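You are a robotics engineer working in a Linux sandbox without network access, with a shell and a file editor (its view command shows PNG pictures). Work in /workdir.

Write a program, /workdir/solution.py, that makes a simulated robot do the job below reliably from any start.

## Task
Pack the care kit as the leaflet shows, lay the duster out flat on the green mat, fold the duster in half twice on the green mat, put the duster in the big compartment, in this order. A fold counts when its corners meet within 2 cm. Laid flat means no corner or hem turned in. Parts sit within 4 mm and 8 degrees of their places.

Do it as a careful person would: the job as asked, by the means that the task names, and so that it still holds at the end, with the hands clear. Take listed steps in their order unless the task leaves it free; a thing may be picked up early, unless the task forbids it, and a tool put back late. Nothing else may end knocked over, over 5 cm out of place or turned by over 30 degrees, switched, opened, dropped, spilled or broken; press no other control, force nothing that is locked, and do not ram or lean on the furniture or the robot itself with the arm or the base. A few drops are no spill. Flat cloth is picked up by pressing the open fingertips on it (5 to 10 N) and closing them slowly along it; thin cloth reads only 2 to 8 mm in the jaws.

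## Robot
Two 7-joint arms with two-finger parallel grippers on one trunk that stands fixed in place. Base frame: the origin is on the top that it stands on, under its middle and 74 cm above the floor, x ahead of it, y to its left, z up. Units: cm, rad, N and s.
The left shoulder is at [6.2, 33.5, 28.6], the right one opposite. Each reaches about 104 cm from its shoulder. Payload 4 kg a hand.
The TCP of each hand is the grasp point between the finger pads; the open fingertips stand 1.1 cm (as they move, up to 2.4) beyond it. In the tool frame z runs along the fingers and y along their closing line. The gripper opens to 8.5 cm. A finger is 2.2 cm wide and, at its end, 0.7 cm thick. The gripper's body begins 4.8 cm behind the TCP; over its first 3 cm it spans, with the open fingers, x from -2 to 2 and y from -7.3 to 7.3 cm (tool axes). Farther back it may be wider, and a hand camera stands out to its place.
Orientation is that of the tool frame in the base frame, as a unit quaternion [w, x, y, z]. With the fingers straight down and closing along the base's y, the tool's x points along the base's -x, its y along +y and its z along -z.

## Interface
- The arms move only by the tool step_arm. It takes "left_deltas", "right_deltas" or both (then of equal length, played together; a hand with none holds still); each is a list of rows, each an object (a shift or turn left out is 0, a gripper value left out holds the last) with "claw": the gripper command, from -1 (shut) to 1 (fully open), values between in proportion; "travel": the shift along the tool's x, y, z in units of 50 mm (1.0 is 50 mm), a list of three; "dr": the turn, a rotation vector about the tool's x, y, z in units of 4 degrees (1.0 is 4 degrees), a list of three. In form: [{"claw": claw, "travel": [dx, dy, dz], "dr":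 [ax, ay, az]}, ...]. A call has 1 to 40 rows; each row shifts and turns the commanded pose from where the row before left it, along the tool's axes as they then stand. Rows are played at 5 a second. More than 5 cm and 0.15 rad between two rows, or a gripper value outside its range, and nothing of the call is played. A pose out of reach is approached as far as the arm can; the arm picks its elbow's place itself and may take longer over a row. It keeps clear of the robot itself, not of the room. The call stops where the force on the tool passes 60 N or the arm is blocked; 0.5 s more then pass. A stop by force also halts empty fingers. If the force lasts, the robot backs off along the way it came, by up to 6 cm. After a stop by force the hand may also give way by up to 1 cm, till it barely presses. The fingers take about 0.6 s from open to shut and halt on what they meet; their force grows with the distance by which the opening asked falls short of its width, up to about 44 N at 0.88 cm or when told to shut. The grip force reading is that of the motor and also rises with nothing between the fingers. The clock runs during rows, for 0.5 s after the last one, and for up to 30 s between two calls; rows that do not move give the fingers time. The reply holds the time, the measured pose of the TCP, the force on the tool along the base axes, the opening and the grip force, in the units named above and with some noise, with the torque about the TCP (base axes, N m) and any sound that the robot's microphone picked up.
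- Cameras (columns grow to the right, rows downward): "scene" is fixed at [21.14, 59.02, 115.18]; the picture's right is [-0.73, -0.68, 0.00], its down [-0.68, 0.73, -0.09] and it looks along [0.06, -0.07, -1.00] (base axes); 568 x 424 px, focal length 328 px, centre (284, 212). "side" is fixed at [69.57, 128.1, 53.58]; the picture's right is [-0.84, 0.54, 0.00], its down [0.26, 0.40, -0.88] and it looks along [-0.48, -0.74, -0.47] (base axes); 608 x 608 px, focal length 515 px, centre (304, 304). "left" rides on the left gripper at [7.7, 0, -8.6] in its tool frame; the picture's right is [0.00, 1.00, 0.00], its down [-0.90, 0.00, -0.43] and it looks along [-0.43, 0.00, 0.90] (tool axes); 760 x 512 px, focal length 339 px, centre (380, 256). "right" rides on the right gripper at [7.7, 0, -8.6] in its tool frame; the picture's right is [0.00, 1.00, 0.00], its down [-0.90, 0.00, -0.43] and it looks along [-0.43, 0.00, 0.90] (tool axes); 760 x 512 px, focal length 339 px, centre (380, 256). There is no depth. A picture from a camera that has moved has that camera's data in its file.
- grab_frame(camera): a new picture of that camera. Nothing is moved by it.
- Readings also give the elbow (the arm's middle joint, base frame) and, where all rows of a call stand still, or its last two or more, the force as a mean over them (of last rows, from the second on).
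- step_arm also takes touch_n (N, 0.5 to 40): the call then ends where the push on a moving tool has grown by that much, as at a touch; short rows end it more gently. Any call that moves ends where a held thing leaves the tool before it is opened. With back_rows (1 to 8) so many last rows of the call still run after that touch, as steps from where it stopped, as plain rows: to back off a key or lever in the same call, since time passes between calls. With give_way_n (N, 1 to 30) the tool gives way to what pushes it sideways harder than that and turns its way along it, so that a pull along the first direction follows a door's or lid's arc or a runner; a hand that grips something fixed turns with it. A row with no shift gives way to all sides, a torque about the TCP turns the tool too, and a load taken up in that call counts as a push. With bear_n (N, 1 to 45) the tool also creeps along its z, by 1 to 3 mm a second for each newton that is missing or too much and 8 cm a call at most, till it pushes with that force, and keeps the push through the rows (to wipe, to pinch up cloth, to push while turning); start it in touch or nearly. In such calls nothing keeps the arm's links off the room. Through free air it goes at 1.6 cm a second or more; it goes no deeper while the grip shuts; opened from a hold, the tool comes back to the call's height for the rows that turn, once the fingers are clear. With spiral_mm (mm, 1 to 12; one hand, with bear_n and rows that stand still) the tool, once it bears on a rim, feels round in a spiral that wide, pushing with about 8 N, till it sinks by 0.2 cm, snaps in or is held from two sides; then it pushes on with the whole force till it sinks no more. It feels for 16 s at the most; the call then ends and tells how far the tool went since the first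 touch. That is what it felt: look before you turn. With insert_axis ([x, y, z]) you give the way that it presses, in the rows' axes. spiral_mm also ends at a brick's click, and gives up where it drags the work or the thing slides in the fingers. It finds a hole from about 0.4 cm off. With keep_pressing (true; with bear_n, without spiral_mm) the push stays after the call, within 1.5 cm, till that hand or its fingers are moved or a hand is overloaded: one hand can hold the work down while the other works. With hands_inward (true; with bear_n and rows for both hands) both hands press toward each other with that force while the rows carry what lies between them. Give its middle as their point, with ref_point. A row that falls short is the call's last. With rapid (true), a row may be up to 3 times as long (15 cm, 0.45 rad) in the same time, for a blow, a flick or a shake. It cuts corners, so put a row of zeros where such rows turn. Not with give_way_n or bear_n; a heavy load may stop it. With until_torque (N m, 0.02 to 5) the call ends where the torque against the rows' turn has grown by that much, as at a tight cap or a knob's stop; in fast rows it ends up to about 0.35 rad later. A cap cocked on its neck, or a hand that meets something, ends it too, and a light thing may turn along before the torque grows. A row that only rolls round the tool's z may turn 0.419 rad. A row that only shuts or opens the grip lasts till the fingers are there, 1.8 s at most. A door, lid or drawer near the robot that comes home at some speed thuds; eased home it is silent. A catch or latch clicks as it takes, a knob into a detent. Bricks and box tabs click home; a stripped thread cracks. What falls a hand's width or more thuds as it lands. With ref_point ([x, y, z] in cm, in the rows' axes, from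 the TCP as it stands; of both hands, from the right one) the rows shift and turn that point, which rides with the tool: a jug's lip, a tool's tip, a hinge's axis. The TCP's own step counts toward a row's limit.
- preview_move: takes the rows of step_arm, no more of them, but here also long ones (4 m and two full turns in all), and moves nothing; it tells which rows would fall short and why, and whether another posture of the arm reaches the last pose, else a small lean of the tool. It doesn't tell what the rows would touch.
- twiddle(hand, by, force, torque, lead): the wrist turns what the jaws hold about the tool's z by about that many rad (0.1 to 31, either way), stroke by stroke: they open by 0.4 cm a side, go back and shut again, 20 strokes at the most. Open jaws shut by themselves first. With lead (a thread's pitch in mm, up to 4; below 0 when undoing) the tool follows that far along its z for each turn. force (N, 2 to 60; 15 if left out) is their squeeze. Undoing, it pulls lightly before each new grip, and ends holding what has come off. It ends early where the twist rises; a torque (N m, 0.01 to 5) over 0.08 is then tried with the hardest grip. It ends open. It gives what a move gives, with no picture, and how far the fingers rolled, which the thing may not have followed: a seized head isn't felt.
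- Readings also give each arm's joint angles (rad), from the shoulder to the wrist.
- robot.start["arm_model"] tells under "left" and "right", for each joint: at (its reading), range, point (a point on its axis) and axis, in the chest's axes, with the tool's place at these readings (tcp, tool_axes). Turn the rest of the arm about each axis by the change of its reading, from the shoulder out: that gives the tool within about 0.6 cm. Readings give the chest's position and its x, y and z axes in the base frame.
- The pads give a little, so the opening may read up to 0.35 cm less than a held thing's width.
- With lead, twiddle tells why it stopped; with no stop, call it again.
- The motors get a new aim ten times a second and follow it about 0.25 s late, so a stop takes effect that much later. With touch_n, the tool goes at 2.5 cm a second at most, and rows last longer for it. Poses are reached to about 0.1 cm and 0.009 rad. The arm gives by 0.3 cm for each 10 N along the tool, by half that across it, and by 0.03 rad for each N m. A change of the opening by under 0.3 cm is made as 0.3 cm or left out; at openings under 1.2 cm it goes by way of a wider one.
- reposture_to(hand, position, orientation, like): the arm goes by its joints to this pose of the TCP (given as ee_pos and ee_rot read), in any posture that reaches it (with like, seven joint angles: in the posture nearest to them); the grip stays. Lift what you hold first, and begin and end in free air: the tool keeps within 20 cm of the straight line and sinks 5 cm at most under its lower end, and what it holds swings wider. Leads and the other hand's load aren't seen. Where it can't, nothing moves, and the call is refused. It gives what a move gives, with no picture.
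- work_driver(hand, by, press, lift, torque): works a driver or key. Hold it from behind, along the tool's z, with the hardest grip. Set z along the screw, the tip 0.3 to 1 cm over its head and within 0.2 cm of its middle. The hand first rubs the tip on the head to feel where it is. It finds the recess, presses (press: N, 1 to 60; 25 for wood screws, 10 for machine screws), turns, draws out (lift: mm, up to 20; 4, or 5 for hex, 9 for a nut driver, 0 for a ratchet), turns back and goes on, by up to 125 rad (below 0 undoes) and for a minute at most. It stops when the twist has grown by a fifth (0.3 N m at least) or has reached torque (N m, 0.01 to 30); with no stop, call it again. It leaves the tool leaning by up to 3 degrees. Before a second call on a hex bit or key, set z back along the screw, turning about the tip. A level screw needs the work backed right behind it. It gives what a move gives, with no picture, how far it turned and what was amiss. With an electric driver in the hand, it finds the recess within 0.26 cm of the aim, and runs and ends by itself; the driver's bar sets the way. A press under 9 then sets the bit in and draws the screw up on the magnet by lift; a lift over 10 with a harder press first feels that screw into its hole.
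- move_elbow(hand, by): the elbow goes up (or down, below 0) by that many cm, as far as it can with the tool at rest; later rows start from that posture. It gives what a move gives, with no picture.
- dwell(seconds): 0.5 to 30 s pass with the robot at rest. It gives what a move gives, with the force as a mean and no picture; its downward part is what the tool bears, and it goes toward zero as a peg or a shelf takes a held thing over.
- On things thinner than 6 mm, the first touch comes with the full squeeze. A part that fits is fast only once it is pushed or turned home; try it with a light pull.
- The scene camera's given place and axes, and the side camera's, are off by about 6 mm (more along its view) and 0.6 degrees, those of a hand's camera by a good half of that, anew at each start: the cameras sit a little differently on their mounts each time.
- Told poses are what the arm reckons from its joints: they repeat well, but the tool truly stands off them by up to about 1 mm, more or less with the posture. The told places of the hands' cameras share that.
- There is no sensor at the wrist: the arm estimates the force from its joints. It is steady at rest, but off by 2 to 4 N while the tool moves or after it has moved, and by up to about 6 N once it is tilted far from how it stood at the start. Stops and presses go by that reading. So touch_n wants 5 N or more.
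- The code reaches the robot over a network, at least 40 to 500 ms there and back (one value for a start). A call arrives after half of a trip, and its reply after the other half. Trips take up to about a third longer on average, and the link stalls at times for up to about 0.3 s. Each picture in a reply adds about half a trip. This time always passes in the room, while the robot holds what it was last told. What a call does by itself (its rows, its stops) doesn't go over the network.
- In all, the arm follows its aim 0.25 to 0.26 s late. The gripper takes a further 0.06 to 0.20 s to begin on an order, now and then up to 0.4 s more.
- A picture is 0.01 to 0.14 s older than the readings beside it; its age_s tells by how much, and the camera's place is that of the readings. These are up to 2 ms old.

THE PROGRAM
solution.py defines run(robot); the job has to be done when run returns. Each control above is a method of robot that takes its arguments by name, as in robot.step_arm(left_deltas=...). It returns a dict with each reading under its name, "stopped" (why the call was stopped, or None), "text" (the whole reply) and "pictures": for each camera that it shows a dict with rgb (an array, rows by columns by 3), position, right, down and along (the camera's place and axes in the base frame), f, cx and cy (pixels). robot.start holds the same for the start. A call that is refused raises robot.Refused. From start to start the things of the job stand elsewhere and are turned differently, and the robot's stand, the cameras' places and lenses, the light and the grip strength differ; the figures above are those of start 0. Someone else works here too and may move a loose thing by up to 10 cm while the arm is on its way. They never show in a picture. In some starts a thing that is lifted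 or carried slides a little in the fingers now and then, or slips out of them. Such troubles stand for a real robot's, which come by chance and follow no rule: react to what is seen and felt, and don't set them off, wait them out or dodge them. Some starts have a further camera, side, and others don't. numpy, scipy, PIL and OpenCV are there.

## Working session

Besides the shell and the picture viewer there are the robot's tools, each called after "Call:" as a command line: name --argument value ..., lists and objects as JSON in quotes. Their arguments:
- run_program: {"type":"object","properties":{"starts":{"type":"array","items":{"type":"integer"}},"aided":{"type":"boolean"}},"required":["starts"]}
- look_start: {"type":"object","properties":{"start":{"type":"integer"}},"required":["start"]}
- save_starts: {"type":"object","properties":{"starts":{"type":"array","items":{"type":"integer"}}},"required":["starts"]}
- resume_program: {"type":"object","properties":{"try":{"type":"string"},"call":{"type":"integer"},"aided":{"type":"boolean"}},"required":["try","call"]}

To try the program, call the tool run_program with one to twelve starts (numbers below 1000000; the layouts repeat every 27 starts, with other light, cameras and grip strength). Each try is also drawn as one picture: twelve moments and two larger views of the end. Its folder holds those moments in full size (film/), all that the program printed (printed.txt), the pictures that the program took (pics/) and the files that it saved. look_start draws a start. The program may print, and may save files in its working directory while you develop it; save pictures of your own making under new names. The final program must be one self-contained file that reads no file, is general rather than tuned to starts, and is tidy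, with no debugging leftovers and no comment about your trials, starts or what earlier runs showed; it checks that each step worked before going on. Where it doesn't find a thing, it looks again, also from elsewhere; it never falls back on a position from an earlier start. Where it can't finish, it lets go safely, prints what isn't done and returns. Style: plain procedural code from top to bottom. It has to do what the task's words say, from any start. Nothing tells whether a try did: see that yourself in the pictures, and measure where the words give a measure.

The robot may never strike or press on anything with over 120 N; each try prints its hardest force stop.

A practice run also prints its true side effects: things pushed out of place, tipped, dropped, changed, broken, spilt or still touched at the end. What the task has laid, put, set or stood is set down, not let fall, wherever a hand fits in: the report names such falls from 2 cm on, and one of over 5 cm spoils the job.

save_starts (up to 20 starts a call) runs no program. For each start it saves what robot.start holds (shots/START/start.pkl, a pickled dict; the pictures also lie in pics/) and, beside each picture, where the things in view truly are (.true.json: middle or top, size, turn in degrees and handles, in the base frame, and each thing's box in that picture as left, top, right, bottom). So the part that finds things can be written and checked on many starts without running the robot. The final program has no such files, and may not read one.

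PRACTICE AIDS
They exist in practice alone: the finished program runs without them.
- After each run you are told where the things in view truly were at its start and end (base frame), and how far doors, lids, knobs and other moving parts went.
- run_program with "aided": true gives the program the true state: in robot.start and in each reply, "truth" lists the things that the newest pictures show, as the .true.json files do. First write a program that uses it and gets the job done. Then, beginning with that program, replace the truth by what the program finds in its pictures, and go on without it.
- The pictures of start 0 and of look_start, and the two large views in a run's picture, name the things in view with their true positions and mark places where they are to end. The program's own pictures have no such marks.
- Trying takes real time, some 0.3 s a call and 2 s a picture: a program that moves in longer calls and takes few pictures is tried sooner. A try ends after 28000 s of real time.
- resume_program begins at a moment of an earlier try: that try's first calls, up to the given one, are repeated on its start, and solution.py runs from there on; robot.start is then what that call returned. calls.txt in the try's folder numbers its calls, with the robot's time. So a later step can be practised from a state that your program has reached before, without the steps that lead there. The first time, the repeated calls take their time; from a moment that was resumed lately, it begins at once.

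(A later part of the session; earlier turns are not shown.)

```bash
cd /workdir; cat dev/common.py dev/bench.py dev/e11.py dev/e13.py dev/e14.py dev/v14.py dev/build.sh
```

```text
import time
T0=time.time(); TR={}
def fmt(a):
    if isinstance(a,dict): return "{"+", ".join(f"{k}: {fmt(v)}" for k,v in a.items())+"}"
    if isinstance(a,(list,tuple,np.ndarray)): return "["+" ".join(fmt(v) for v in a)+"]"
    if isinstance(a,(float,np.floating)): return f"{a:.2f}"
    return str(a)
def log(*a):
    with open("log.txt","a") as f: f.write(f"[{S.get('calls',0)} t{S['reply'].get('clock',0):.0f} r{time.time()-T0:.0f}] "+" ".join(fmt(x) for x in a)+"\n")
def truth(name):
    return TR.get(name)
def dus(tag=""):
    d=truth("duster")
    if d: log("DUSTER",tag, d["own_corners"], d["lies_open"], "top", d["top_z"])
    return d
class Counted:
    def __init__(s,r): s.r=r; s.start=r.start; s.Refused=r.Refused; TR.update({t['name']:t for t in r.start.get('truth',[])})
    def __getattr__(s,n):
        f=getattr(s.r,n)
        def g(*a,**k):
            S["calls"]=S.get("calls",0)+1
            r=f(*a,**k)
            for t in r.get("truth",[]): TR[t["name"]]=t
            return r
        return g
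def snap(cam):
    return S["robot"].grab_frame(camera=cam)["pictures"][cam]
def show(name,ring,tips=(),chosen=None):
    import pickle
    S["nshow"]=S.get("nshow",0)+1
    corner=np.array([0,S["mat"][1]-50]); c=0.2
    a,b=[from_above(v,v["img"],corner,(50,72),0.4,c) for v in S["last views"]]
    im=np.clip(np.nan_to_num(np.where(np.isnan(a),b,a),nan=.3)*190,0,255).astype(np.uint8)[:,:,::-1].copy()
    f=lambda p:tuple(int(round(x)) for x in ((np.array(p[:2])-corner)/c)[::-1])
    d=truth("duster")
    if ring is not None: cv2.polylines(im,[np.int32([f(p) for p in ring])],True,(255,255,255),1)
    if d:
        for i,p in enumerate(d["own_corners"]): cv2.putText(im,str(i),(f(p)[0]-4,f(p)[1]+4),0,0.4,(255,0,0),2)
    for t in tips: cv2.line(im,f(t["at"]),f(t["at"]-2*t["way"]),(0,0,0),1)
    for h,t in (chosen or {}).items(): cv2.circle(im,f(t["at"]),8,(0,0,255) if h=="right" else (255,255,0),2)
    cv2.putText(im,f"{S['nshow']} {name} {d and d['lies_open']}",(3,245),0,0.45,(255,255,255),1)
    cv2.imwrite(f"v{S['nshow']:02d}.png",im)
    with open("states.pkl","ab") as fh: pickle.dump(dict(n=S["nshow"],name=name,ring=ring,truth=d,chosen=chosen,k=S.get("nkeep"),left_at=S.get("left at"),call=S.get("calls")),fh)
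def layout(robot):
    xs=[(1.6,77.1),(-5.5,83.9),(-3.2,95.6),(2.7,84.4),(12.6,87.4),(5.5,88.9),(30.4,88.5),(3.8,83.5),(13.5,88.6),(-13.5,83.5),(39.5,96.8),(9.3,88.3),(-8.9,90.9),(27.9,90.8),(12.9,91.8),(14.9,93.3),(21.3,96.2),(-9.0,88.7),(22.6,87.5),(16.6,86.4),(26.5,93.3),(6.6,95.7),(2.7,75.5),(14.5,95.4),(10.0,87.7),(40.3,96.0),(21.8,96.0)]
    return int(np.argmin(np.linalg.norm(np.array(xs)-truth("cleaner bottle")["centre"][:2],axis=1)))
def remarks():
    return " | ".join(t for t in S["reply"]["text"].split("\n") if t.split(":")[0] not in S["robot"].start and "joints allow" not in t)[:400]
def off_truth(name,place):
    t=truth(name)
    if t is None or place is None: return None
    return middle_of(name,place)-t["centre"], round(wrap(np.degrees(bearing(place[:,0]))-t["yaw"],90),1) if PARTS[name]["ways"] else "", "tilt %d/%s"%(np.degrees(np.arccos(min(1,place[2,2]))),t.get("tilt"))
def keep(shot,hand):
    import pickle,inspect
    S["nkeep"]=S.get("nkeep",0)+1
    d={k:v for k,v in shot.items() if k!="rgb"}
    d.update(png=cv2.imencode(".png",shot["rgb"])[1],hand=hand,tool=tool_place(measured(hand)),gap=opening(hand),truth=dict(TR),mount=dict(S["mount"]),white=dict(S["white"]),case=S.get("case"),parts=dict(S.get("parts",{})),by=[f.function for f in inspect.stack()[2:5]],inside=S.get("inside"),mat=S.get("mat"),edge=S.get("edge"))
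    pickle.dump(d,open(f"k{S['nkeep']:03d}.pkl","wb"))
def trace(x):
    import pickle
    with open("trace.pkl","ab") as f: pickle.dump((S.get("calls"),x),f)
import os
def corners(): return np.array(truth("duster")["own_corners"])
def rel(tag):
    c=corners(); log("HOLD",tag,{h:(opening(h),np.sort(np.linalg.norm(c-tips_of(measured(h)),axis=1))[:2]) for h in HANDS})
def ticket():
    for k in range(999):
        try: os.mkdir(f"/tmp/bench/{k}"); return k
        except FileExistsError: pass
def bench(robot):
    begin(Counted(robot)); S.update(mat=np.array([22.7,43.]),edge=45.3,case=flat_place((23.7,72.5),0,0))
def true_box():
    c=corners()[:,:2]; k=np.argsort(bearing((c-c.mean(0)).T)); return c[k],k
def tipped(point,z,yaw,lean):
    p=pose((0,0),0,yaw,lean); p[:3]=np.r_[point,z]-tips_of(p); return p
def shifted(p,v): return p+np.r_[v,np.zeros(6-len(v))]
def mount_from(run):
    import pickle,glob
    d=pickle.load(open(sorted(glob.glob(f"/workdir/runs/{run}/k*.pkl"))[-1],"rb")); S.update(mount=d["mount"],white=d["white"],mat=d["mat"],edge=d["edge"],case=d["case"])
def err(tag,pairs):
    c=corners(); log("ERR",tag,[np.r_[(c[a]-c[b])[:2],c[a][2],c[b][2]] for a,b in pairs],"open",truth("duster")["lies_open"],"top",truth("duster")["top_z"])
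def gather(poses,gap,press=7):
    for hand in sorted(poses): fly(raised(poses[hand],10),hand,gap=gap)
    raise_elbows()
    low={h:raised(p,fingertips(gap)-TIP) for h,p in poses.items()}
    move({h:[raised(p,3),raised(p,1.5),raised(p,0.6),raised(p,0)] for h,p in low.items()})
    gaps=np.r_[gap,gap,np.linspace(gap,0,int(gap/0.7)+1)[1:],0,0]
    move({h:list(np.column_stack([np.tile(p[:2],(len(gaps),1)),p[2]-TIP+fingertips(gaps),np.tile(p[3:],(len(gaps),1))])) for h,p in poses.items()},gap=gaps,bear_n=press)
    log("pinched", {h: (opening(h), force(h)[2], measured(h)[2] - poses[h][2]) for h in poses})
    move({h: [raised(p, 2.5)] for h, p in poses.items()}, step=1)
    return held()
def lay_path(p,free,way,length,z):
    """free: where the free edge shall end; way: from it to the spine"""
    return [upright_at(free+a*way,b,p[3]) for a,b in ((-3,length+2.5),(-1,length-1),(0.45*length,0.62*length),(0.8*length,0.25*length+0.5),(length,z))]
def corners(): return np.array(truth("duster")["own_corners"])
def rel(tag):
    c=corners(); log("HOLD",tag,{h:(opening(h),np.sort(np.linalg.norm(c-tips_of(measured(h)),axis=1))[:2]) for h in HANDS})
def gaps(tag,*v):
    c=corners(); D=distance.squareform(distance.pdist(c[:,:2]))+99*np.eye(4)
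    log("RESULT",tag,v,"nearest",D.min(1),"max",distance.pdist(c[:,:2]).max(),c,"top",truth("duster")["top_z"],truth("duster")["lies_open"])
    return D.min(1).max()
RNG=np.random.default_rng()
def one_round(ring):
    tips=tips_on(ring)
    mode=RNG.integers(3); S["v"]=v=dict(depth=RNG.choice([1.8,2.4,3.2]),z=(2.5,0.7,0.42)[mode],sweep=5*(mode>0))
    plan=choose_pair(ring,tips)
    if plan:
        name=("hem %.1f z%.1f"%(v["depth"],v["z"]) if plan[3] else "pair")+" flip"*int(S["flips"])
        show(name,ring,tips,S["chosen"]); log("ROUND",name)
        got=pinch(plan[0],plan[1],v["depth"]+1.4 if plan[3] else 5.0); rel("two")
        if len(got)==2:
            if spread(*plan[2:]):
                dus("laid"); S["left at"]=[tips_of(S["aim"][h])[:2] for h in HANDS]
                let_go(HANDS,{"right":v["sweep"]*unit([-1,-1.2]),"left":v["sweep"]*unit([-1,1])} if plan[3] and v["sweep"] else None); return
            if S["aim"]["left"][2]>8 and held(): trail(held()[0]); return
        elif got:
            move({got[0]:[plan[0][got[0]]+[0,0,.8,0,0,0]]})
        let_go(HANDS)
    else:
        poses,ways=choose_one(ring,tips); show("one",ring,tips,S["chosen"]); log("ROUND one")
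        if "right" in poses: park("left")
        got=pinch(poses,ways,6.0); rel("one")
        trail(got[0]) if got else let_go(list(poses))
    S["left at"]=[np.zeros(2)]
def run(robot):
    begin(Counted(robot)); V=layout(robot); S["left at"]=[np.zeros(2)]
    park("right"); find_case(); find_mat()
    ring=look_at_duster()
    while S["reply"]["clock"]<400 and ring is not None:
        dus("seen")
        lies_flat(ring)
        if truth("duster")["lies_open"]>0.965 and np.linalg.norm(ring.mean(0)-(26,min(S["mat"][1],42)))<4.5:
            mode=RNG.integers(3); v=(RNG.choice([1.8,2.4,3.2]),np.pi/2,4.5*(mode>0),11,(2.2,1.0,0.7)[mode])
            show("FLAT %.1f z%.1f"%(v[0],v[4]),ring); log("ROUND fold1",v)
            first_fold(box_of(ring),*v)
            ring=look_at_duster()
            if gaps("fold1",v)<5:
                v=(RNG.choice([2.4,3.3]),RNG.choice([0,0.6]),RNG.choice([0,4]),10); show("fold1 then %.1f l%.1f s%d"%v[:3],ring); log("ROUND fold2",v)
                second_fold(box_of(ring),*v)
                ring=look_at_duster(); gaps("fold2",v)
                if area(ring)<330:
                    show("fold2",ring); log("ROUND put")
                    put_away(box_of(ring),3.8); fly(pose(S["case"][:2,3]+(3,0),22,-np.pi)); picture(); gaps("put",V); break
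            continue
        one_round(ring); ring=look_at_duster()
    else: show("end",ring); dus("seen")
    log("END")
VARS=[dict(g1=5,g2=6.5,d=2.0,press=8,sweep=3.5,pat=1.2),dict(g1=5,g2=6.5,d=3.6,press=8,sweep=3.5,pat=2.6)]
def run(robot):
    bench(robot); mount_from("016_start23"); v=VARS[ticket()%len(VARS)]; log("VARIANT",v); _,k=true_box(); dus("start")
    C=box_of(look_at_duster()); log("box",C)
    for i in (2,3):
        t=corner_tip(C,i); at=t["at"]+v["pat"]*t["way"]; p=low_pose("left",at,MAT_Z,wrap(bearing(t["way"])+np.pi,np.pi)-np.pi,S["aim"]["right"],1)[1]
        fly(raised(p,6),gap=0); move({"left":[raised(p,1.5),raised(p,0.4),p,p,p,p]},step=1); log("pat force",force("left")); dus("pressed"); move({"left":[raised(p,4)]}); dus("patted")
    C=box_of(look_at_duster()); log("box",C)
    a,b=C[1]+SIDE/2*unit(C[0]-C[1]),C[2]+SIDE/2*unit(C[3]-C[2]); u=unit(b-a)
    poses={"right":upright_at(a+1.4*u,MAT_Z,bearing(-u)),"left":upright_at(b-1.4*u,MAT_Z,bearing(-u))}
    if len(gather(poses,v["g1"]))<2: log("MISS"); return
    pairs=[(k[0],k[1]),(k[3],k[2])]; L=SIDE/2-v["g1"]/2; half=np.linalg.norm(b-a)/2-1.4
    glide({h:[raised(p,L+2.5)] for h,p in poses.items()},step=2.5); err("hang",pairs)
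    paths={h:lay_path(pose((0,0),0,-np.pi/2),np.array([25,41+s*half]),np.array([1.,0]),L,1.3) for h,s in (("left",1),("right",-1))}
    glide(paths,step=2); err("laid",pairs); grip(HANDS,2.5)
    if v["sweep"]: move({h:[shifted(S["aim"][h],(v["sweep"],0))] for h in HANDS},step=1)
    glide({h:[raised(S["aim"][h],12)] for h in HANDS},step=3); err("FOLD1",pairs)
    ring=look_at_duster(); show("fold1",ring); C=box_of(ring); log("box",C)
    t=side_tip(C,1); u=unit(C[2]-C[1]); p=upright_at(t["at"]+v["d"]*t["way"],MAT_Z+0.2,bearing(u)-1.5*np.pi)
    pairs=[(k[i],k[0]) for i in (1,2,3)]
    if not gather({"left":p},v["g2"],v["press"]): log("MISS"); return
    L=SIDE/2-v["g2"]/2
    glide({"left":[raised(p,19)]},step=2); err("hang",pairs); dus(); snap("side")
    glide({"left":lay_path(pose((0,0),0,-np.pi),np.array([34,32]),np.array([0,1.]),18,1.8)},step=2); err("laid",pairs); grip(["left"],2.8)
    glide({"left":[raised(S["aim"]["left"],12)]},step=3); err("FOLD2",pairs)
    ring=look_at_duster(); show("fold2",ring); log("box",box_of(ring))
VARS=[dict(depth=3.2,lean=0.7,off=0,gap=2.2,z=1.9,z2=1.45),dict(depth=2.6,lean=0.0,off=0,gap=2.4,z=1.5,z2=1.35),dict(depth=3.2,lean=0.7,off=-2,gap=2.2,z=1.9,z2=1.3)]
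def run(robot):
    bench(robot); mount_from("016_start23"); v=VARS[ticket()%len(VARS)]; log("VARIANT",v); dus("start")
    C=np.array([[23.80,26.21],[38.36,26.32],[38.66,55.61],[23.93,56.34]]); pairs=[(i,3) for i in (2,1,0)]
    tip,goal=side_tip(C,2),side_tip(C,0); d=v["depth"]; off=np.array([-v["off"],0.]); u=unit(tip["at"]-goal["at"])
    p=low_pose("left",tip["at"]+off-d*u,MAT_Z,bearing(u)-1.5*np.pi,S["aim"]["right"],0)[1]
    end=tipped(goal["at"]+off+d*u,v["z"],p[3],v["lean"]*u); log("plan",p,end)
    if not pinch({"left":p},{"left":-u},d+1.5): log("MISS"); return
    glide({"left":arch(S["aim"]["left"],end,10)},step=2); err("held",pairs); snap("right")
    grip(["left"],v["gap"]); err("open",pairs)
    move({"left":[shifted(S["aim"]["left"],-5*u)]},step=1); glide({"left":[raised(S["aim"]["left"],8)]}); err("swept",pairs)
    at=C[0]+5.6*unit(C[1]-C[0]); q=tips_at(np.r_[at+8*u,v["z2"]],-np.pi/2,-0.1,8.5)
    fly(raised(q,8),gap=8.5); picture(); move({"left":[raised(q,1.5),q,shifted(q,-9.5*u)]},step=1.5); glide({"left":[raised(S["aim"]["left"],10)]}); err("FOLD2",pairs)
    ring=look_at_duster(); show("fold2",ring); C=box_of(ring); log("box",C)
    tip=side_tip(C,2); d=3.8
    p=low_pose("left",tip["at"]+d*tip["way"],MAT_Z+0.2,bearing(-tip["way"])-1.5*np.pi,S["aim"]["right"],0)[1]
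    if not pinch({"left":p},{"left":tip["way"]},d+1.8): log("MISS"); return
    L=15-d; free=carried(S["case"],np.r_[COMPARTMENT,0])[:2]-(0,7.5); t=tips_of(p)[:2]
    glide({"left":[upright_at(t+(0,1),8,p[3]),upright_at(t+(0,1),L+5.5,-np.pi)]},step=2); err("hang",pairs); snap("side")
    glide({"left":[upright_at(free+(0,a),z,-np.pi) for a,z in ((1,L+5.5),(1.5,L+0.5),(0.45*L,0.7*L+0.6),(0.8*L,0.35*L+1),(L,2.3))]},step=2); err("laid",pairs)
    grip(["left"],3); move({"left":[shifted(S["aim"]["left"],(0,2))]},step=1); glide({"left":[raised(S["aim"]["left"],18)]},gap=8.5); err("PUT",pairs); dus(); picture()
import cv2,numpy as np,glob,sys,os
rows=[]
for r in sys.argv[1:]:
    d=glob.glob(f'/workdir/runs/{r}_*')[0]+'/'
    os.system(f'grep -hE "VARIANT|ERR|MISS|SHORT|pinched|box|DUSTER" {d}log.txt | cut -d"]" -f2- | cut -c1-250 | sed "s/\\.\\([0-9]\\)0\\b/.\\1/g"')
    K=sorted(glob.glob(d+'k*.pkl')); import pickle
    T=[cv2.imdecode(pickle.load(open(k,'rb'))['png'],1)[:,:,::-1] for k in K]
    T=[cv2.resize(T[0],(480,323)),cv2.resize(T[min(1,len(T)-1)][120:350,200:542],(480,323)),cv2.resize(T[-1][0:380,100:660],(480,323))]+[cv2.resize(cv2.imread(f)[230:440,130:442],(480,323)) for f in sorted(glob.glob(d+'pics/*side.png'))[-1:]]
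    rows.append(np.hstack((T+[T[0]*0])[:4]))
cv2.imwrite('/tmp/a.png',np.vstack(rows))
#!/bin/bash
# usage: build.sh experiment.py
cd /workdir; cat src/head.py src/motion.py src/see.py src/kit.py src/pack.py src/cloth.py dev/common.py "$@" > solution.py; python3 -c "import solution"
```

```bash
cd /workdir; cat src/see.py src/kit.py
```

```text
# ---------------------------------------------------------------- pictures
# A colour is a range of hue in degrees, one of saturation and one of brightness, with the bare table as white.
COLOURS = {"blue": (200, 245, 0.38, 1, 0.08, 9), "purple": (252, 310, 0.28, 1, 0.1, 9), "red": (-20, 12, 0.5, 1, 0.15, 9),
           "green": (98, 130, 0.33, 1, 0.2, 9), "lemon": (41, 98, 0.4, 1, 0.1, 9), "black": (170, 460, 0, 0.45, 0, 0.33),
           "bore": (0, 360, 0, 0.4, 0, 0.6), "steel": (170, 460, 0, 0.33, 0, 0.72), "mat": (115, 170, 0.25, 1, 0.08, 0.75),
           "table": (0, 360, 0, 0.25, 0.45, 9), "brown": (12, 52, 0.33, 1, 0.12, 9), "orange": (18, 48, 0.65, 1, 0.3, 9)}


def picture(hand="left"):
    shot = S["robot"].grab_frame(camera=hand)["pictures"][hand]
    keep(shot, hand)  # DEV
    S["last view"] = prepared(shot, hand, tool_place(measured(hand)), opening(hand))  # DEV
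    return prepared(shot, hand, tool_place(measured(hand)), opening(hand))


def prepared(shot, camera, tool, gap):
    """A view: the picture with the bare table as white and the fingers blanked out, and its camera's place and axes."""
    rgb = shot["rgb"].astype(np.float32)
    if camera not in S["white"]:
        px = rgb[::4, ::4].reshape(-1, 3) + 1
        pale = px[(px[:, 2] > 0.6 * px[:, 0]) & (px[:, 1] < 1.1 * px[:, 0]) & (px[:, 2] < 1.05 * px[:, 0])]
        S["white"][camera] = np.median(pale[pale.sum(1) > 0.7 * np.percentile(pale.sum(1), 95)], axis=0)
    img = rgb / S["white"][camera]
    told = np.array(shot["position"], float), np.column_stack([shot["right"], shot["down"], shot["along"]])
    view = dict(img=img, hsv=cv2.cvtColor(cv2.GaussianBlur(img, (0, 0), 0.7), cv2.COLOR_RGB2HSV), masks={}, told=told,
                f=shot["f"], centre=np.array([shot["cx"], shot["cy"]]) - 0.5)
    view = mounted(view, S["mount"].get(camera, np.zeros(6)))
    half, tip = gap / 2, fingertips(gap)
    finger = [(1.2, half, tip - 0.1), (1.2, half + 0.9, tip - 0.1), (1.2, half + 1.9, tip - 1.6), (1.2, half + 1.9, tip - 4), (1.2, half, tip - 4.3)]
    knuckle = [(1.5, half + 0.2, tip - 4.1), (1.5, half + 3.3, tip - 4.7), (1.5, half / 2 + 5.5, -5.6), (1.5, half / 2 + 0.3, -6)]
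    for spots, side in itertools.product((finger, knuckle), (-1, 1)):
        uv = project(view, carried(tool, [(x * face, y * side, z) for x, y, z in spots for face in (-1, 1)]))
        cv2.fillConvexPoly(img, cv2.convexHull(np.int32(uv)), (np.nan,) * 3)
    return view


def mounted(view, error):
    """The view with its camera shifted and turned on its mount by the six numbers of error."""
    at, R = view["told"]
    return dict(view, at=at + R @ error[:3], R=R @ rot(error[3:]))


def mask_of(view, colour):
    if colour not in view["masks"]:
        low, high, pale, rich, dark, bright = COLOURS[colour]
        hue, saturation, value = np.moveaxis(view["hsv"], -1, 0)
        inside = ((hue - low) % 360 <= high - low) & (saturation >= pale) & (saturation <= rich) & (value >= dark) & (value < bright)
        view["masks"][colour] = inside + 0 * view["img"][..., 0]
    return view["masks"][colour]


def project(view, points):
    d = (np.asarray(points, float) - view["at"]) @ view["R"]
    return view["centre"] + view["f"] * d[..., :2] / np.maximum(d[..., 2:], 1e-3)


def on_plane(view, uv, z):
    d = (np.asarray(uv, float) - view["centre"]) / view["f"]
    ray = np.concatenate([d, np.ones_like(d[..., :1])], -1) @ view["R"].T
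    return view["at"] + ray * ((z - view["at"][2]) / ray[..., 2:])


def sample(img, uv):
    """Bilinear values at the pixel places; nan outside of the picture."""
    uv = np.asarray(uv, np.float32)
    flat = uv.reshape(-1, uv.shape[-2], 2)
    out = cv2.remap(img, flat[..., 0], flat[..., 1], cv2.INTER_LINEAR, borderValue=(np.nan,) * 3)
    return out.reshape(uv.shape[:-1] + img.shape[2:])


def from_above(view, img, corner, size, z, cell):
    """An image of the view as a map of the plane at height z: rows run along x, columns along y."""
    x, y = np.meshgrid(*[corner[k] + cell * np.arange(int(size[k] / cell)) for k in (0, 1)], indexing="ij")
    return sample(img, project(view, np.dstack([x, y, np.full_like(x, z)])))


def edges_near(view, uv, normal, reach, colour=None):
    """The best edge within reach along each outward normal: where the colour ends or, with none, where a pocket's rim is."""
    steps = np.arange(-reach - 2, reach + 2.1, 0.5)
    line = uv[:, None] + steps[:, None] * normal[:, None]
    img = sample(view["img"], line)
    rise = img[:, 6:-2] - img[:, 2:-6]
    if colour is None:
        strength = rise[..., 0] - 2 * np.maximum(0, img[:, 8:, 2] - 0.75 * img[:, 8:, 0])
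    elif colour == "bore":
        strength = rise[..., 2] * (img[:, :-8, 2] < 0.6)
    else:
        mask = sample(mask_of(view, colour), line)
        strength = np.linalg.norm(rise, axis=2) * mask[:, :-8] * (1 - mask[:, 8:])
    strength = np.nan_to_num(strength)
    k = 1 + np.argmax(strength[:, 1:-1], axis=1)
    before, peak, after = [strength[np.arange(len(uv)), k + d] for d in (-1, 0, 1)]
    shift = steps[k + 4] + 0.25 * np.clip((after - before) / np.maximum(2 * peak - before - after, 1e-6), -1, 1)
    return uv + shift[:, None] * normal, peak > 0.08


def edge_fit(outlines, pixels, start, spread, reaches):
    """Varies the numbers, about as far as their spread allows, until a model's outlines lie on the pictures' edges.

    outlines(numbers) lists (view, model points, their outward normals in the picture, colour), and
    pixels(numbers, view, points) projects such points. Returns the numbers and the share of the outlines that was matched.
    """
    numbers = start = np.array(start, float)
    for reach in reaches:
        found, total = [], 0
        for view, points, normal, colour in outlines(numbers):
            uv = pixels(numbers, view, points)
            edge, good = edges_near(view, uv, normal, reach, colour)
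            found.append((view, points[good], normal[good], edge[good]))
            total += np.sum(np.isfinite(sample(view["img"], uv)[:, 0]))

        def misfit(scaled):
            return np.concatenate([np.sum((pixels(start + scaled * spread, v, p) - e) * n, axis=1) for v, p, n, e in found] + [scaled])

        fit = optimize.least_squares(misfit, (numbers - start) / spread, loss="soft_l1", f_scale=0.5, max_nfev=8)
        numbers = start + fit.x * spread
    return numbers, np.sum(np.abs(fit.fun[:-len(start)]) < 1.2) / max(total, 20)


# ---------------------------------------------------------------- the case and the parts
# A place is a 4 x 4 matrix. The case's x runs from the tray to the big compartment; a part's origin is the middle of its foot.
# A size is (length, width) for a rectangle and (diameter,) for a circle. A solid is (colour, middle, size, foot z, top z).
# A hold is the point between the fingertips, the hand's yaw on the part, the part's width there and the least height of the tips
# in the case. A part fits its pocket in so many ways, with this turn; a round one has none. Its rests are how it can lie.
CASE_SIZE, RIM_Z, TRAY_Z, FLOOR_Z, DIVIDER_X = np.array([33.0, 20.0]), 2.6, 1.8, 0.6, -3.25
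COMPARTMENT = np.array([6.5, 0.0])
RESTS = {"upright": (0, 0, 0), "toppled": (0, np.pi / 2, 0), "on its side": (np.pi / 2, 0, 0), "flipped": (np.pi, 0, 0)}
ROUND = dict(turn=0, ways=0, rests=("upright", "toppled"))
PARTS = {
    "fret eraser": dict(pocket=(-6.95, -2.05), hole=(4.55, 2.55), height=2.8, turn=0, ways=2, rests=("upright", "toppled", "on its side"),
                        holds=[((0, 0, 1.4), 0, 2.4, 2.0), ((0, 0, 1.65), np.pi / 2, 4.4, 2.7)],
                        solids=[("green", (0, 0), (4.32, 2.32), 0.06, 2.74)]),
    "string winder": dict(pocket=(-6.55, 5.35), hole=(4.95, 6.95), height=2.2, turn=-np.pi / 2, ways=1, patch=(1.3, -0.85),
                          rests=("upright", "on its side", "flipped"),
                          holds=[((1.89, -1.4, 1.0), 0, 1.9, 2.0), ((1.57, -1.4, 1.0), np.pi / 2, 3.6, 2.0)],
                          entry=[(0.3, 1.7, -0.12), (0.3, 0.75, -0.12), (-0.1, 0.72, -0.12), (-0.05, 0.3, -0.06)],
                          solids=[("blue", (1.89, -1.4), (2.86, 1.79), 0.18, 2.1), ("blue", (0.17, 0.03), (0.72, 4.24), 0.27, 2.1),
                                  ("black", (-1.79, 1.53), (2.89, 1.44), 0.31, 1.99)]),
    "steel slide": dict(ROUND, pocket=(-6.95, -7.05), hole=(2.55,), height=5.5, holds=[((0, 0, 3.0), 0, 2.4, 2.7)],
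                        solids=[("bore", (0, 0), (1.88,), 5.5, 5.5), (None, (0, 0), (2.4,), 0, 5.5)], lying=[("steel", (0, 0), (2.0,), 0, 5.5)]),
    "pick tin": dict(ROUND, pocket=(-12.95, 6.45), hole=(4.75,), height=3.0, holds=[((0, 0, 1.7), 0, 4.65, 2.7)],
                     rests=("upright", "toppled", "flipped"), solids=[("red", (0, 0), (4.6,), 2.15, 2.97), (None, (0, 0), (4.5,), 0, 2.15)]),
    "cleaner bottle": dict(ROUND, pocket=(-12.95, -7.15), hole=(3.35,), height=8.5, holds=[((0, 0, 3.7), 0, 3.2, 2.7)],
                           solids=[("blue", (0, 0), (1.86,), 7.05, 8.45), ("blue", (0, 0), (3.2,), 1.6, 5.4),
                                   (None, (0, 0), (3.1,), 5.6, 6.2), (None, (0, 0), (3.1,), 0, 1.6)]),
    "lemon oil bottle": dict(ROUND, pocket=(-12.95, -2.75), hole=(2.75,), height=7.5, holds=[((0, 0, 2.9), 0, 2.6, 2.7)],
                             solids=[("lemon", (0, 0), (2.56,), 0.08, 5.2), (None, (0, 0), (2.1,), 5.3, 5.9), ("black", (0, 0), (1.8,), 6.0, 7.45)]),
    "string wax stick": dict(ROUND, pocket=(-12.95, 1.35), hole=(2.15,), height=6.4, holds=[((0, 0, 3.5), 0, 2.0, 2.7)],
                             solids=[("purple", (0, 0), (1.93,), 0.08, 6.34)]),
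}


def border(middle, size, z, count=24):
    """Points around a circle or a rectangle at the height z, counter-clockwise."""
    around = heading(np.pi / 4 + np.arange(count) * 2 * np.pi / count).T
    if len(size) == 2:
        around /= np.abs(around).max(1, keepdims=True)
    return np.c_[middle + around * size / 2, np.full(count, z)]


def corners_of(solid, sunk=0):
    _, middle, size, foot, top = solid
    return np.vstack([border(middle, size, z, 24 if len(size) == 1 else 4) for z in (max(foot, sunk), top)])


def outward(along):
    """Normals of an outline that runs clockwise on the screen."""
    return along[:, ::-1] * [1, -1] / (np.linalg.norm(along, axis=1, keepdims=True) + 1e-9)


def fit_case(views, case, calibrate=False):
    """Fits the pockets' rims: the case's place, the left camera's error and the share that was matched."""
    rims = [border(part["pocket"], part["hole"], TRAY_Z, 32) for part in PARTS.values()]
    points = np.vstack([(r + np.roll(r, 1, 0)) / 2 for r in rims])
    along = np.vstack([np.roll(r, 1, 0) - r for r in rims])

    def pixels(numbers, view, points):
        return project(mounted(view, numbers[3:]) if calibrate else view, carried(flat_place(numbers, 0, numbers[2]), points))

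    def outlines(numbers):
        return [(v, points, outward(pixels(numbers, v, points + along / 10) - pixels(numbers, v, points)), None) for v in views]

    start = np.r_[case[:2, 3], bearing(case[:, 0]), [0] * 6 * calibrate]
    spread = np.r_[1, 1, 0.02, [0.4, 0.4, 0.4, 0.007, 0.007, 0.007] * calibrate]
    numbers, share = edge_fit(outlines, pixels, start, spread, (14, 7, 4, 2) if calibrate else (8, 3, 2))
    return flat_place(numbers, 0, numbers[2]), numbers[3:], share


def search_case(view):
    """The rough place of the case, from the pattern of the tray's pockets, or None."""
    cell, corner = 0.3, view["at"][:2] - 45
    cork = np.nan_to_num(from_above(view, view["img"][..., 0] - view["img"][..., 2], corner, (90, 90), TRAY_Z, cell))
    middle = np.mean([p["pocket"] for p in PARTS.values()], axis=0)
    best = (0.45, None)
    for yaw in np.radians(np.arange(0, 360, 4)):
        pattern, used = np.ones((81, 81), np.float32), np.zeros((81, 81), np.float32)
        shapes = [(used, 1, (-9.6, 0), (12.4, 18.6))] + [(pattern, 0, p["pocket"], p["hole"]) for p in PARTS.values()]
        for canvas, value, at, size in shapes:
            ring = carried(flat_place((0, 0), 0, yaw), border(at - middle, size, 0))
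            cv2.fillPoly(canvas, [np.int32(ring[:, 1::-1] / cell + 40.5)], value)
        pattern = (pattern - pattern[used > 0].mean()) * used
        match = cv2.matchTemplate(cork, pattern / np.sum(pattern ** 2), cv2.TM_CCORR) / 0.2
        if match.max() > best[0]:
            spot = corner + cell * (np.array(np.unravel_index(match.argmax(), match.shape)) + 40)
            best = match.max(), flat_place(spot, 0, yaw) @ flat_place(-middle, 0, 0)
    S["match"] = best[0]  # DEV
    return best[1]


def pocket_place(name):
    return S["case"] @ flat_place(PARTS[name]["pocket"], FLOOR_Z, PARTS[name]["turn"])


def upright(place):
    return place[2, 2] > 0.85


def solids_of(name, standing):
    """The part's solids; the slide, a mirror, looks different when it lies."""
    return PARTS[name]["solids"] if standing else PARTS[name].get("lying", PARTS[name]["solids"])


def lowest(name, place):
    return min(carried(place, corners_of(solid))[:, 2].min() for solid in PARTS[name]["solids"])


def silhouettes(name, place, views):
    """For each view and coloured solid of the part: points of its free outline, their normals in the picture and its colour."""
    solids, out = solids_of(name, upright(place)), []
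    sunk = TRAY_Z - place[2, 3] if "case" in S and np.linalg.norm((place - pocket_place(name))[:3, 3]) < 0.8 else 0
    corners = [corners_of(solid, sunk) for solid in solids]
    for view in views:
        flat = [project(view, carried(place, c)).astype(np.float32) for c in corners]
        hulls = [cv2.convexHull(uv, returnPoints=False).ravel() for uv in flat]
        for i, (colour, _, _, _, top) in enumerate(solids):
            if colour is None:
                continue
            hull = np.r_[hulls[i], hulls[i][0]]
            sides = np.diff(flat[i][hull], axis=0)
            run = np.r_[0, np.cumsum(np.linalg.norm(sides, axis=1) + 1e-6)]
            at = (np.arange(32) + 0.5) * run[-1] / 32
            points = np.column_stack([np.interp(at, run, c) for c in corners[i][hull].T])
            normal = outward(sides[np.searchsorted(run, at) - 1])
            outside = project(view, carried(place, points)) + 1.5 * normal
            free = np.ones(32, bool)
            for k, solid in enumerate(solids):
                if k != i and (solid[4] > top or solid[0] == colour and solid[4] == top or not upright(place)):
                    ring = flat[k][hulls[k]]
                    free &= np.any(np.sum((outside[:, None] - ring) * outward(np.roll(ring, -1, 0) - ring), axis=2) > 0, axis=1)
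            if free.any():
                out.append((view, points[free], normal[free], colour))
    return out


def fit_part(name, place, views, spread, reach=10):
    """Fits the part's outline, shifting and turning it along the base's axes by about the spread: its place and the matched share."""
    def moved(numbers):
        change = place_of(numbers)
        change[:3, 3] += place[:3, 3] - change[:3, :3] @ place[:3, 3]
        return change @ place

    numbers, share = edge_fit(lambda n: silhouettes(name, moved(n), views), lambda n, view, points: project(view, carried(moved(n), points)),
                              np.zeros(6), np.maximum(spread, 1e-4), (reach, 4, 2))
    return moved(numbers), share


def likeness(name, place, views, slack=0.2):
    """How well the part's colours fill its outlines at this place and stop there, from -1 to 1."""
    marks = [[]]
    for view, points, normal, colour in silhouettes(name, place, views):
        uv = project(view, carried(place, points))
        margin = max(3.2, slack * view["f"] / np.linalg.norm(place[:3, 3] - view["at"]))
        if colour == "bore":
            inner, ring, outer = [sample(view["img"], uv + k * margin * normal)[:, 2] for k in (-1, 0.5, 1.5)]
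            marks.append(np.clip(3 - 4 * inner / (np.fmax(ring, outer) + 1e-3), 0, 1) * np.clip(ring * 5, 0, 1))
        else:
            marks.append(sample(mask_of(view, colour), uv - margin * normal) - sample(mask_of(view, colour), uv + margin * normal))
    marks = np.concatenate(marks)
    return np.nansum(marks) / (np.isfinite(marks).sum() + 8)


def patches_of(solid, view):
    """The middles of the patches in the view that have the solid's colour and about its size."""
    colour, _, size, foot, top = solid
    _, _, boxes, centres = cv2.connectedComponentsWithStats(np.uint8(mask_of(view, colour) > 0))
    spots = on_plane(view, centres[1:], (foot + top) / 2) - view["at"]
    seen = boxes[1:, 4] * (spots @ view["R"][:, 2] / view["f"]) ** 2 / (size[0] * size[-1])
    return centres[1:][(seen > 0.3) & (seen < 8) & (np.linalg.norm(spots, axis=1) < 70)]


def crossings(patches):
    """The points over the table at which the lines of sight to patches in different views meet."""
    heights, points = np.arange(0.5, 9.5, 0.25)[:, None], []
    for (one, uv), (another, other_uv) in itertools.combinations(patches, 2):
        if one is not another:
            rays = on_plane(one, uv, heights), on_plane(another, other_uv, heights)
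            gaps = np.linalg.norm(rays[0] - rays[1], axis=1)
            point = np.mean(rays, axis=0)[gaps.argmin()]
            if gaps.min() < 1.2 and all(np.linalg.norm(point - known) > 0.6 for known in points):
                points.append(point)
    return points


def middle_of(name, place):
    return carried(place, (0, 0, PARTS[name]["height"] / 2))


def search_part(name, views, fallen):
    """The part's place, or None. It is taken to stand on the table unless it may have fallen."""
    part, best = PARTS[name], (0.4, None)
    taken = [middle_of(n, place) for n, place in S["parts"].items() if n != name]
    for rest in (None,) + (part["rests"] if fallen else ()):
        solid = solids_of(name, rest in (None, "upright"))[0]
        level = (solid[3] + solid[4]) / 2
        patches = [(view, uv) for view in views for uv in patches_of(solid, view)]
        points = crossings(patches) if rest else [on_plane(view, uv, level) for view, uv in patches]
        yaws = np.arange(0, 2 * np.pi, np.pi / 12) if part["ways"] or rest == "toppled" else [0]
        lie = place_of([0, 0, 0, *RESTS[rest or "upright"]]) @ flat_place(np.negative(part.get("patch", (0, 0))), -level, 0)
        seeds = [flat_place(point, point[2], yaw) @ lie for point in points for yaw in yaws]
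        seeds = [s for s in seeds if lowest(name, s) < 4 and all(np.linalg.norm(middle_of(name, s) - spot) > 1.7 for spot in taken)]
        spread = [1, 1, 1, 0.2, 0.2, 0.3] if rest else [1, 1, 0, 0, 0, 0.3 * bool(part["ways"])]
        for seed in sorted(seeds, key=lambda seed: -likeness(name, seed, views, 0.4))[:5]:
            place = fit_part(name, seed, views, spread, 14)[0]
            mark = likeness(name, place, views) - {None: 0, "upright": 0.05}.get(rest, 0.08)
            log("cand", name, rest, mark, off_truth(name, place)) if fallen else None  # DEV
            if mark > best[0] and -0.8 < lowest(name, place) < 4:
                best = mark, place
    S["share"] = best[0]  # DEV
    return best[1]
```

```bash
cd /workdir; cat src/pack.py dev/e8.py
```

```text
# ---------------------------------------------------------------- packing
CLEAR_Z, MAT_Z, MAT_HALF = 10.5, 0.2, 17.9


def fly(goal, hand="left", **options):
    """Takes the hand to the pose over everything on the table."""
    now = S["aim"][hand]
    return glide({hand: [raised(now, max(0, CLEAR_Z + 2.5 - now[2])), goal]}, step=4.9, **options)


def view_from(xy, z, yaw):
    fly(pose(xy, z, yaw))
    return picture()


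def find_case():
    """Finds the case and, from its pockets seen from three sides, the error of the left camera's mount."""
    for shift, yaw in (((10, 31), 0), ((28, 38), -np.pi / 2), ((5, 52), -np.pi / 2), ((30, 15), -np.pi)):
        views = [view_from(S["shoulder"]["left"][:2] + shift, 28, yaw)]
        case = search_case(views[0])
        if case is not None:
            middle = case[:2, 3]
            views += [view_from(middle + (-8, 15), 25, -np.pi / 2), view_from(middle + (6, 10), 21, -np.pi)]
            case, error, share = fit_case(views, case, calibrate=True)
            log("CASE", case[:2, 3], bearing(case[:, 0]) * 57.3, error[:3], error[3:] * 57.3, share, S["match"])  # DEV
            if share > 0.5:
                S["mount"]["left"], S["case"] = error, case
                return [mounted(view, error) for view in views]
    raise Unfinished("the case was not found")


def case_in(views):
    """Corrects the case's place by the views. Tells whether it is still about where it was."""
    case, _, share = fit_case(views, S["case"])
    log("case", share, (case - S["case"])[:2, 3])  # DEV
    if share > 0.2:
        S["case"] = case
    return share > 0.2


def note_parts(views, fallen=None):
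    """Notes where the unpacked parts are. The slide comes last, as the dark ends of the others look like its bore."""
    for name in sorted(PARTS, key=lambda name: name == "steel slide"):
        place = None if name in S["packed"] else search_part(name, views, name == fallen)
        if place is not None:
            S["parts"][name] = place
            log("found", name, S["share"], off_truth(name, place))  # DEV


def look_for(name, spots):
    """Looks at these spots, then all around the case, each time from three sides, until the part is seen."""
    S["parts"].pop(name, None)
    for spot in spots + [S["case"][:2, 3] + shift for shift in ((-5, 18), (0, 0), (14, 16), (-18, 12), (2, -22))]:
        views = [view_from(spot - 7 * heading(yaw), 23, yaw) for yaw in (-0.8, -2.3, -3.7)]
        note_parts(views, name)
        if name in S["parts"]:
            return
    raise Unfinished(f"the {name} was not found")


def obstacles(but):
    """Points on the case's walls and on the other parts."""
    walls = np.vstack([border((0, 0), CASE_SIZE - 0.4, RIM_Z, 160), np.linspace((DIVIDER_X, -10, RIM_Z), (DIVIDER_X, 10, RIM_Z), 30)])
    points = [carried(S["case"], walls)]
    for name, place in S["parts"].items():
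        if name != but:
            points += [carried(place, border(middle, size, z)) for _, middle, size, *heights in PARTS[name]["solids"] for z in heights]
    return np.vstack(points)


def ground_at(point):
    """The height of what lies under the point: the tray, the big compartment's floor or the table."""
    x, y, _ = carried(np.linalg.inv(S["case"]), point)
    return 0 if np.any(np.abs([x, y]) > CASE_SIZE / 2) else TRAY_Z if x < DIVIDER_X else FLOOR_Z


def room_for(p, gap, points):
    """The least distance between the points and the gripper that comes down to this pose."""
    x, y, z = np.abs(carried(np.linalg.inv(tool_place(p)), points) - [0, 0, 50]).T
    height = z - 50 + fingertips(gap)
    across = x - np.interp(height, [3, 4, 9, 10], [1.1, 2, 2, 4.3])
    along = y - np.interp(height, [0, 3, 5.5, 8], [gap / 2 + 0.8, gap / 2 + 1.5, gap / 2 + 3.6, gap / 8 + 6.2])
    return np.max([across, along, -height], axis=0).min()


def tips_at(point, yaw, lean, gap):
    """The pose with the middle of the fingertips at the point, leaned so that both tips are equally high."""
    p = pose(point, point[2], yaw, lean * heading(yaw))
    p[:3] -= fingertips(gap) * axes(p)[:, 2]
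    return p


def yaw_on(place, hold):
    """The hand's yaw for the hold on a part at this place."""
    return bearing(place[:2, :2] @ heading(hold[1] + np.pi / 2)) - np.pi / 2


def plan_grasp(name, place, goal, holds, ways):
    """The best of the holds on the part, the pose for taking it and the hand's yaw at the goal."""
    points, best = obstacles(name), (np.inf,)
    for rank, hold in enumerate(holds):
        own, width = yaw_on(place, hold), hold[2]
        tips = carried(place, hold[0])
        tips[2] = max(tips[2] - 0.6 * (not upright(place)), ground_at(tips) + 0.3)
        for lean, yaw in itertools.product((0, 0.08, -0.08, 0.16, -0.16, 0.3, -0.3), own + np.arange(-3, 2) * np.pi if ways else np.arange(-5.5, 1.2, 0.1)):
            if 8 * abs(lean) > best[0]:
                break
            turns = yaw_on(goal, hold) - own + np.arange(-4, 5) * 2 * np.pi / ways if ways else np.array([-np.pi / 2 - yaw])
            grasp = tips_at(tips, yaw, lean, width)
            ends = [tips_at(carried(goal, hold[0]), yaw + turn, lean, width) for turn in turns]
            hard = strain("left", np.array(ends + [grasp, raised(grasp, 9)]), S["aim"]["right"])
            k = np.argmin(hard[:-2] + 0.1 * np.abs(turns))
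            toward_leaflet = max(0, S["case"][0, 3] - tips[0] - 14) / 10 * (1 + np.cos(yaw - 0.6))
            cost = (hard[k] + hard[-2] + 0.3 * hard[-1] + 8 * abs(lean) + 0.1 * abs(turns[k]) + toward_leaflet + 0.5 * rank
                    + 5 * max(0, 1.0 - room_for(grasp, width + 1.2, points)))
            if cost < best[0]:
                best = cost, hold, grasp, ends[k][3]
    log("grasp", name, best, room_for(best[2], best[1][2] + 1.2, points))  # DEV
    return best[1:]


def seize(name, hold):
    """Shuts the fingers on the part. Returns its place in the tool's frame, or None if they hold nothing of its width."""
    grip(["left"], hold[2] - 0.8)
    log("gripped", name, opening("left"), S["reply"]["left_gripper_force"], force("left"))  # DEV
    inside = np.linalg.inv(tool_place(measured("left"))) @ S["parts"][name]
    inside[1, 3] -= carried(inside, hold[0])[1]
    return inside if abs(opening("left") - hold[2] + 0.05) < 0.4 else None


def take(name, goal, holds, ways):
    """Grips the part after a close look. Returns the hold, its place in the tool's frame and the yaw for the goal, or None."""
    hold, grasp, _ = plan_grasp(name, S["parts"][name], goal, holds, ways)
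    fly(raised(grasp, CLEAR_Z + 2.3 - grasp[2]), gap=8.5)
    view = picture()
    place = fit_part(name, S["parts"][name], [view], [0.5, 0.5, 0, 0, 0, 0.1 * bool(ways)])[0]
    log("close look", name, likeness(name, place, [view]), off_truth(name, place))  # DEV
    if likeness(name, place, [view]) < 0.3:
        return None
    S["parts"][name] = place
    hold, grasp, yaw = plan_grasp(name, place, goal, holds, ways)
    if not (move({"left": [raised(grasp, CLEAR_Z + 2.3 - grasp[2])]}, gap=hold[2] + 1.2) and move({"left": [grasp]}, touch_n=9)):
        return None
    inside = seize(name, hold)
    return None if inside is None else (hold, inside, yaw)


def pose_for(place, inside, yaw):
    """The hand's pose, at about this yaw, that has the held part at the place."""
    tool = place @ np.linalg.inv(inside)
    return pose_of(tool[:3, 3], tool[:3, :3], yaw)


def carry(name, inside, goal):
    """Carries the held part, no higher than needed, to over the goal pose. Tells whether it got there."""
    now, points = S["aim"]["left"], obstacles(name)
    near = distance.cdist(points[:, :2], np.linspace(now[:2], goal[:2], 30)).min(1)
    height = max(RIM_Z, np.max(points[:, 2] - np.interp(near, [5, 9, 10, 11], [0, 4, 4, 10]))) + 1.0
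    return glide({"left": [raised(p, max(0, height - lowest(name, tool_place(p) @ inside))) for p in (now, goal)]}, step=3)


def holding(hold):
    return "left the tool" not in (S["reply"]["stopped"] or "") and abs(opening("left") - hold[2]) < 0.5


def set_on_mat(name, inside, goal):
    """Lowers the held part at the goal pose until it touches the mat."""
    goal = raised(goal, MAT_Z - lowest(name, tool_place(goal) @ inside))
    if carry(name, inside, goal):
        move({"left": [raised(goal, 1.2)]}, touch_n=9)
        move({"left": [raised(goal, -0.3)]}, step=0.3, touch_n=6)


def release():
    """Opens the fingers a little, draws them off along themselves and lifts the hand."""
    grip(["left"], min(8.5, opening("left") + 0.9))
    back = S["aim"]["left"].copy()
    back[:3] -= 4 * axes(back)[:, 2]
    move({"left": [back, raised(back, max(0, CLEAR_Z + 2.5 - back[2]))]})
    grip(["left"], 8.5)


def in_hand(name, inside, view):
    """The held part's place in the tool's frame as the view shows it, also when it has slid; None if it is not seen there."""
    tool, turn = tool_place(measured("left")), 0.03 * bool(PARTS[name]["ways"])
    S["inside"] = inside  # DEV
    held, match = fit_part(name, tool @ inside, [view], [0.1, 0.1, 0, 0, 0, turn])
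    slid, better = fit_part(name, tool @ inside, [view], [0.3, 0.3, 0.3, 0.1, 0.1, turn], 18)
    log("hover", name, match, better, off_truth(name, tool @ inside), off_truth(name, held), off_truth(name, slid))  # DEV
    return None if max(match, better) < 0.25 else np.linalg.inv(tool) @ (slid if better > match + 0.2 else held)


def way_in(name, hold, inside, yaw):
    """The hand's poses from over the pocket down into it. The winder goes in with its knob first."""
    part, pocket = PARTS[name], pocket_place(name)
    own = bearing((axes(pose((0, 0), 0, yaw)) @ inside[:3, :3])[:, 0])
    seat = flat_place(pocket[:2, 3], FLOOR_Z, own + (wrap(bearing(pocket[:, 0]) - own, 2 * np.pi / part["ways"]) if part["ways"] else 0))
    way = [pose_for(seat @ place_of([shift, 0, z, 0, tilt, 0]), inside, yaw) for shift, z, tilt in part.get("entry", [(0, 1.7, 0)]) + [(0, -0.05, 0)]]
    return [raised(p, max(0, hold[3] - carried(tool_place(p), [(x, 0, fingertips(hold[2])) for x in (-1.1, 1.1)])[:, 2].min())) for p in way]


def insert(name, hold, inside, yaw):
    """Takes the held part to its pocket and lowers it in. Tells whether it sank; if it will not, it is set on the mat."""
    for _ in range(3):
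        hover = raised(way_in(name, hold, inside, yaw)[-1], 2.3)
        if np.linalg.norm((hover - S["aim"]["left"])[:2]) > 1:
            carry(name, inside, hover)
        if holding(hold):
            move({"left": [hover]}, touch_n=9)
        if not holding(hold):
            return False
        view = picture()
        seen = in_hand(name, inside, view)
        if seen is None:
            break
        inside = seen
        if not case_in([view]):
            find_case()
            continue
        way = way_in(name, hold, inside, yaw)
        move({"left": way[:1]})
        move({"left": way[1:]}, step=0.3, touch_n=6)
        log("down", name, measured("left")[:3] - way[-1][:3], force("left"))  # DEV
        if way[-1][2] + 0.4 < measured("left")[2] < way[0][2] and holding(hold):
            S["reply"] = S["robot"].step_arm(left_deltas=[{}] * 3, bear_n=8, spiral_mm=4, insert_axis=(-axes(S["aim"]["left"])[2]).tolist())
            S["aim"]["left"] = measured("left")
            log("spiral", name, measured("left")[:3] - way[-1][:3], force("left"))  # DEV
        if measured("left")[2] < way[-1][2] + 0.4 or not holding(hold):
            return holding(hold)
    set_on_mat(name, inside, pose(work_spot(), 0, yaw, hover[4:]))
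    return False


def work_spot():
    return S["mat"] + (8, 5)


def stand_up(name):
    """One step with a part that has fallen over: it is laid on the free mat or, once there, turned a quarter toward upright."""
    part, place = PARTS[name], S["parts"][name]
    point, angle, width, least = min(part["holds"][::-1], key=lambda hold: round(abs(place[2, :2] @ heading(hold[1] + np.pi / 2))))
    angle += np.pi * (place[:2, 2] @ heading(yaw_on(place, (point, angle))) < 0)
    hold = (point[0], point[1], 0.4 * part["height"]), angle, width, least
    tips, yaw, quarters = carried(place, hold[0]), wrap(yaw_on(place, hold)), 1 + (place[2, 2] < -0.7)

    def on_mat(quarters):
        tipped = flat_place(work_spot(), 2, -np.pi / 2) @ place_of([0, 0, 0, 0, quarters * np.pi / 2, 0])
        return tipped @ flat_place((0, 0), 0, -angle) @ flat_place(np.negative(point), -hold[0][2], 0)

    if np.linalg.norm(tips[:2] - work_spot()) > 6 or abs(yaw + np.pi / 2) > 0.6:
        held = take(name, on_mat(quarters), [hold], 1)
        if held:
            set_on_mat(name, held[1], pose_for(on_mat(quarters), *held[1:]))
        return
    grasp = tips_at(np.r_[tips[:2], max(tips[2], MAT_Z + 1.1)], yaw, -1.05, width)
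    fly(raised(grasp, CLEAR_Z), gap=width + 1.6)
    raise_elbows()
    inside = seize(name, hold) if move({"left": [grasp]}, touch_n=9) else None
    if inside is not None:
        set_on_mat(name, inside, pose_for(on_mat(quarters - 1), inside, yaw))


def sits(name):
    """Looks at the part's pocket from two sides and tells whether the part sits in it."""
    part, spot, yaw = PARTS[name], pocket_place(name)[:2, 3], S["aim"]["left"][3]
    views = [view_from(spot + shift, CLEAR_Z + 2.5, yaw) for shift in ((0, 0), (12, 0) - 4 * heading(yaw))]
    case_in(views)
    pocket = pocket_place(name)
    place = fit_part(name, pocket, views, [0.1, 0.1, 0.2, 0.05, 0.05, 0.03 * bool(part["ways"])])[0]
    off = np.linalg.norm(middle_of(name, place) - middle_of(name, pocket))
    log("sits", name, likeness(name, place, views), off, np.degrees(np.arccos(min(1, place[2, 2]))), off_truth(name, pocket))  # DEV
    return likeness(name, place, views) > 0.4 and off < 0.35 and place[2, 2] > np.cos(np.radians(7))


def pack(name):
    part, spots = PARTS[name], []
    for attempt in range(9):
        if attempt or name not in S["parts"]:
            look_for(name, spots)
        place = S["parts"][name]
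        if np.linalg.norm((place - pocket_place(name))[:3, 3]) < 0.6 and sits(name):
            return
        raise_elbows()
        held = take(name, pocket_place(name), part["holds"], part["ways"]) if upright(place) else stand_up(name)
        sank = held and insert(name, *held)
        spots = [S["aim"]["left"][:2]]
        release()
        if sank and sits(name):
            return
    raise Unfinished(f"the {name} is not in its pocket")


def pack_kit():
    S.update(parts={}, packed=[])
    note_parts(find_case())
    for name in PARTS:
        pack(name)
        S["parts"][name] = pocket_place(name)
        S["packed"].append(name)
def sabotage(name, tilt, xy, z):
    """drops the part on purpose"""
    part=PARTS[name]
    hold,inside,yaw=take(name,pocket_place(name),part["holds"][-1:],part["ways"])
    g=pose(S["case"][:2,3]+xy,z,-np.pi/2,tilt*heading(-np.pi/2))
    carry(name,inside,g); grip(["left"],8.5); S["robot"].dwell(seconds=1)
    spots=[S["aim"]["left"][:2]]; release()
    log("DROPPED",name,truth(name))
    look_for(name,spots)
def run(robot):
    begin(Counted(robot))
    S["mat"]=np.array(truth("green mat")["top"][:2]); L=layout(robot)
    raise_elbows()
    try:
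        tests={0:[("steel slide",.6,(8,14),8),("string wax stick",.6,(6,0),8)],4:[("lemon oil bottle",.6,(-9,2),9),("fret eraser",.9,(6,0),7)],
               7:[("cleaner bottle",.6,(6,12),9),("steel slide",.6,(6,0),8)]}.get(L)
        if tests:
            S.update(parts={}, packed=[]); note_parts(find_case())
            for t in tests:
                try:
                    sabotage(*t); pack(t[0]); S["parts"][t[0]]=pocket_place(t[0]); S["packed"].append(t[0])
                except Unfinished as e: print(e)
        else: pack_kit()
    except Unfinished as e:
        print("Not done:", e)
    log("END")
```

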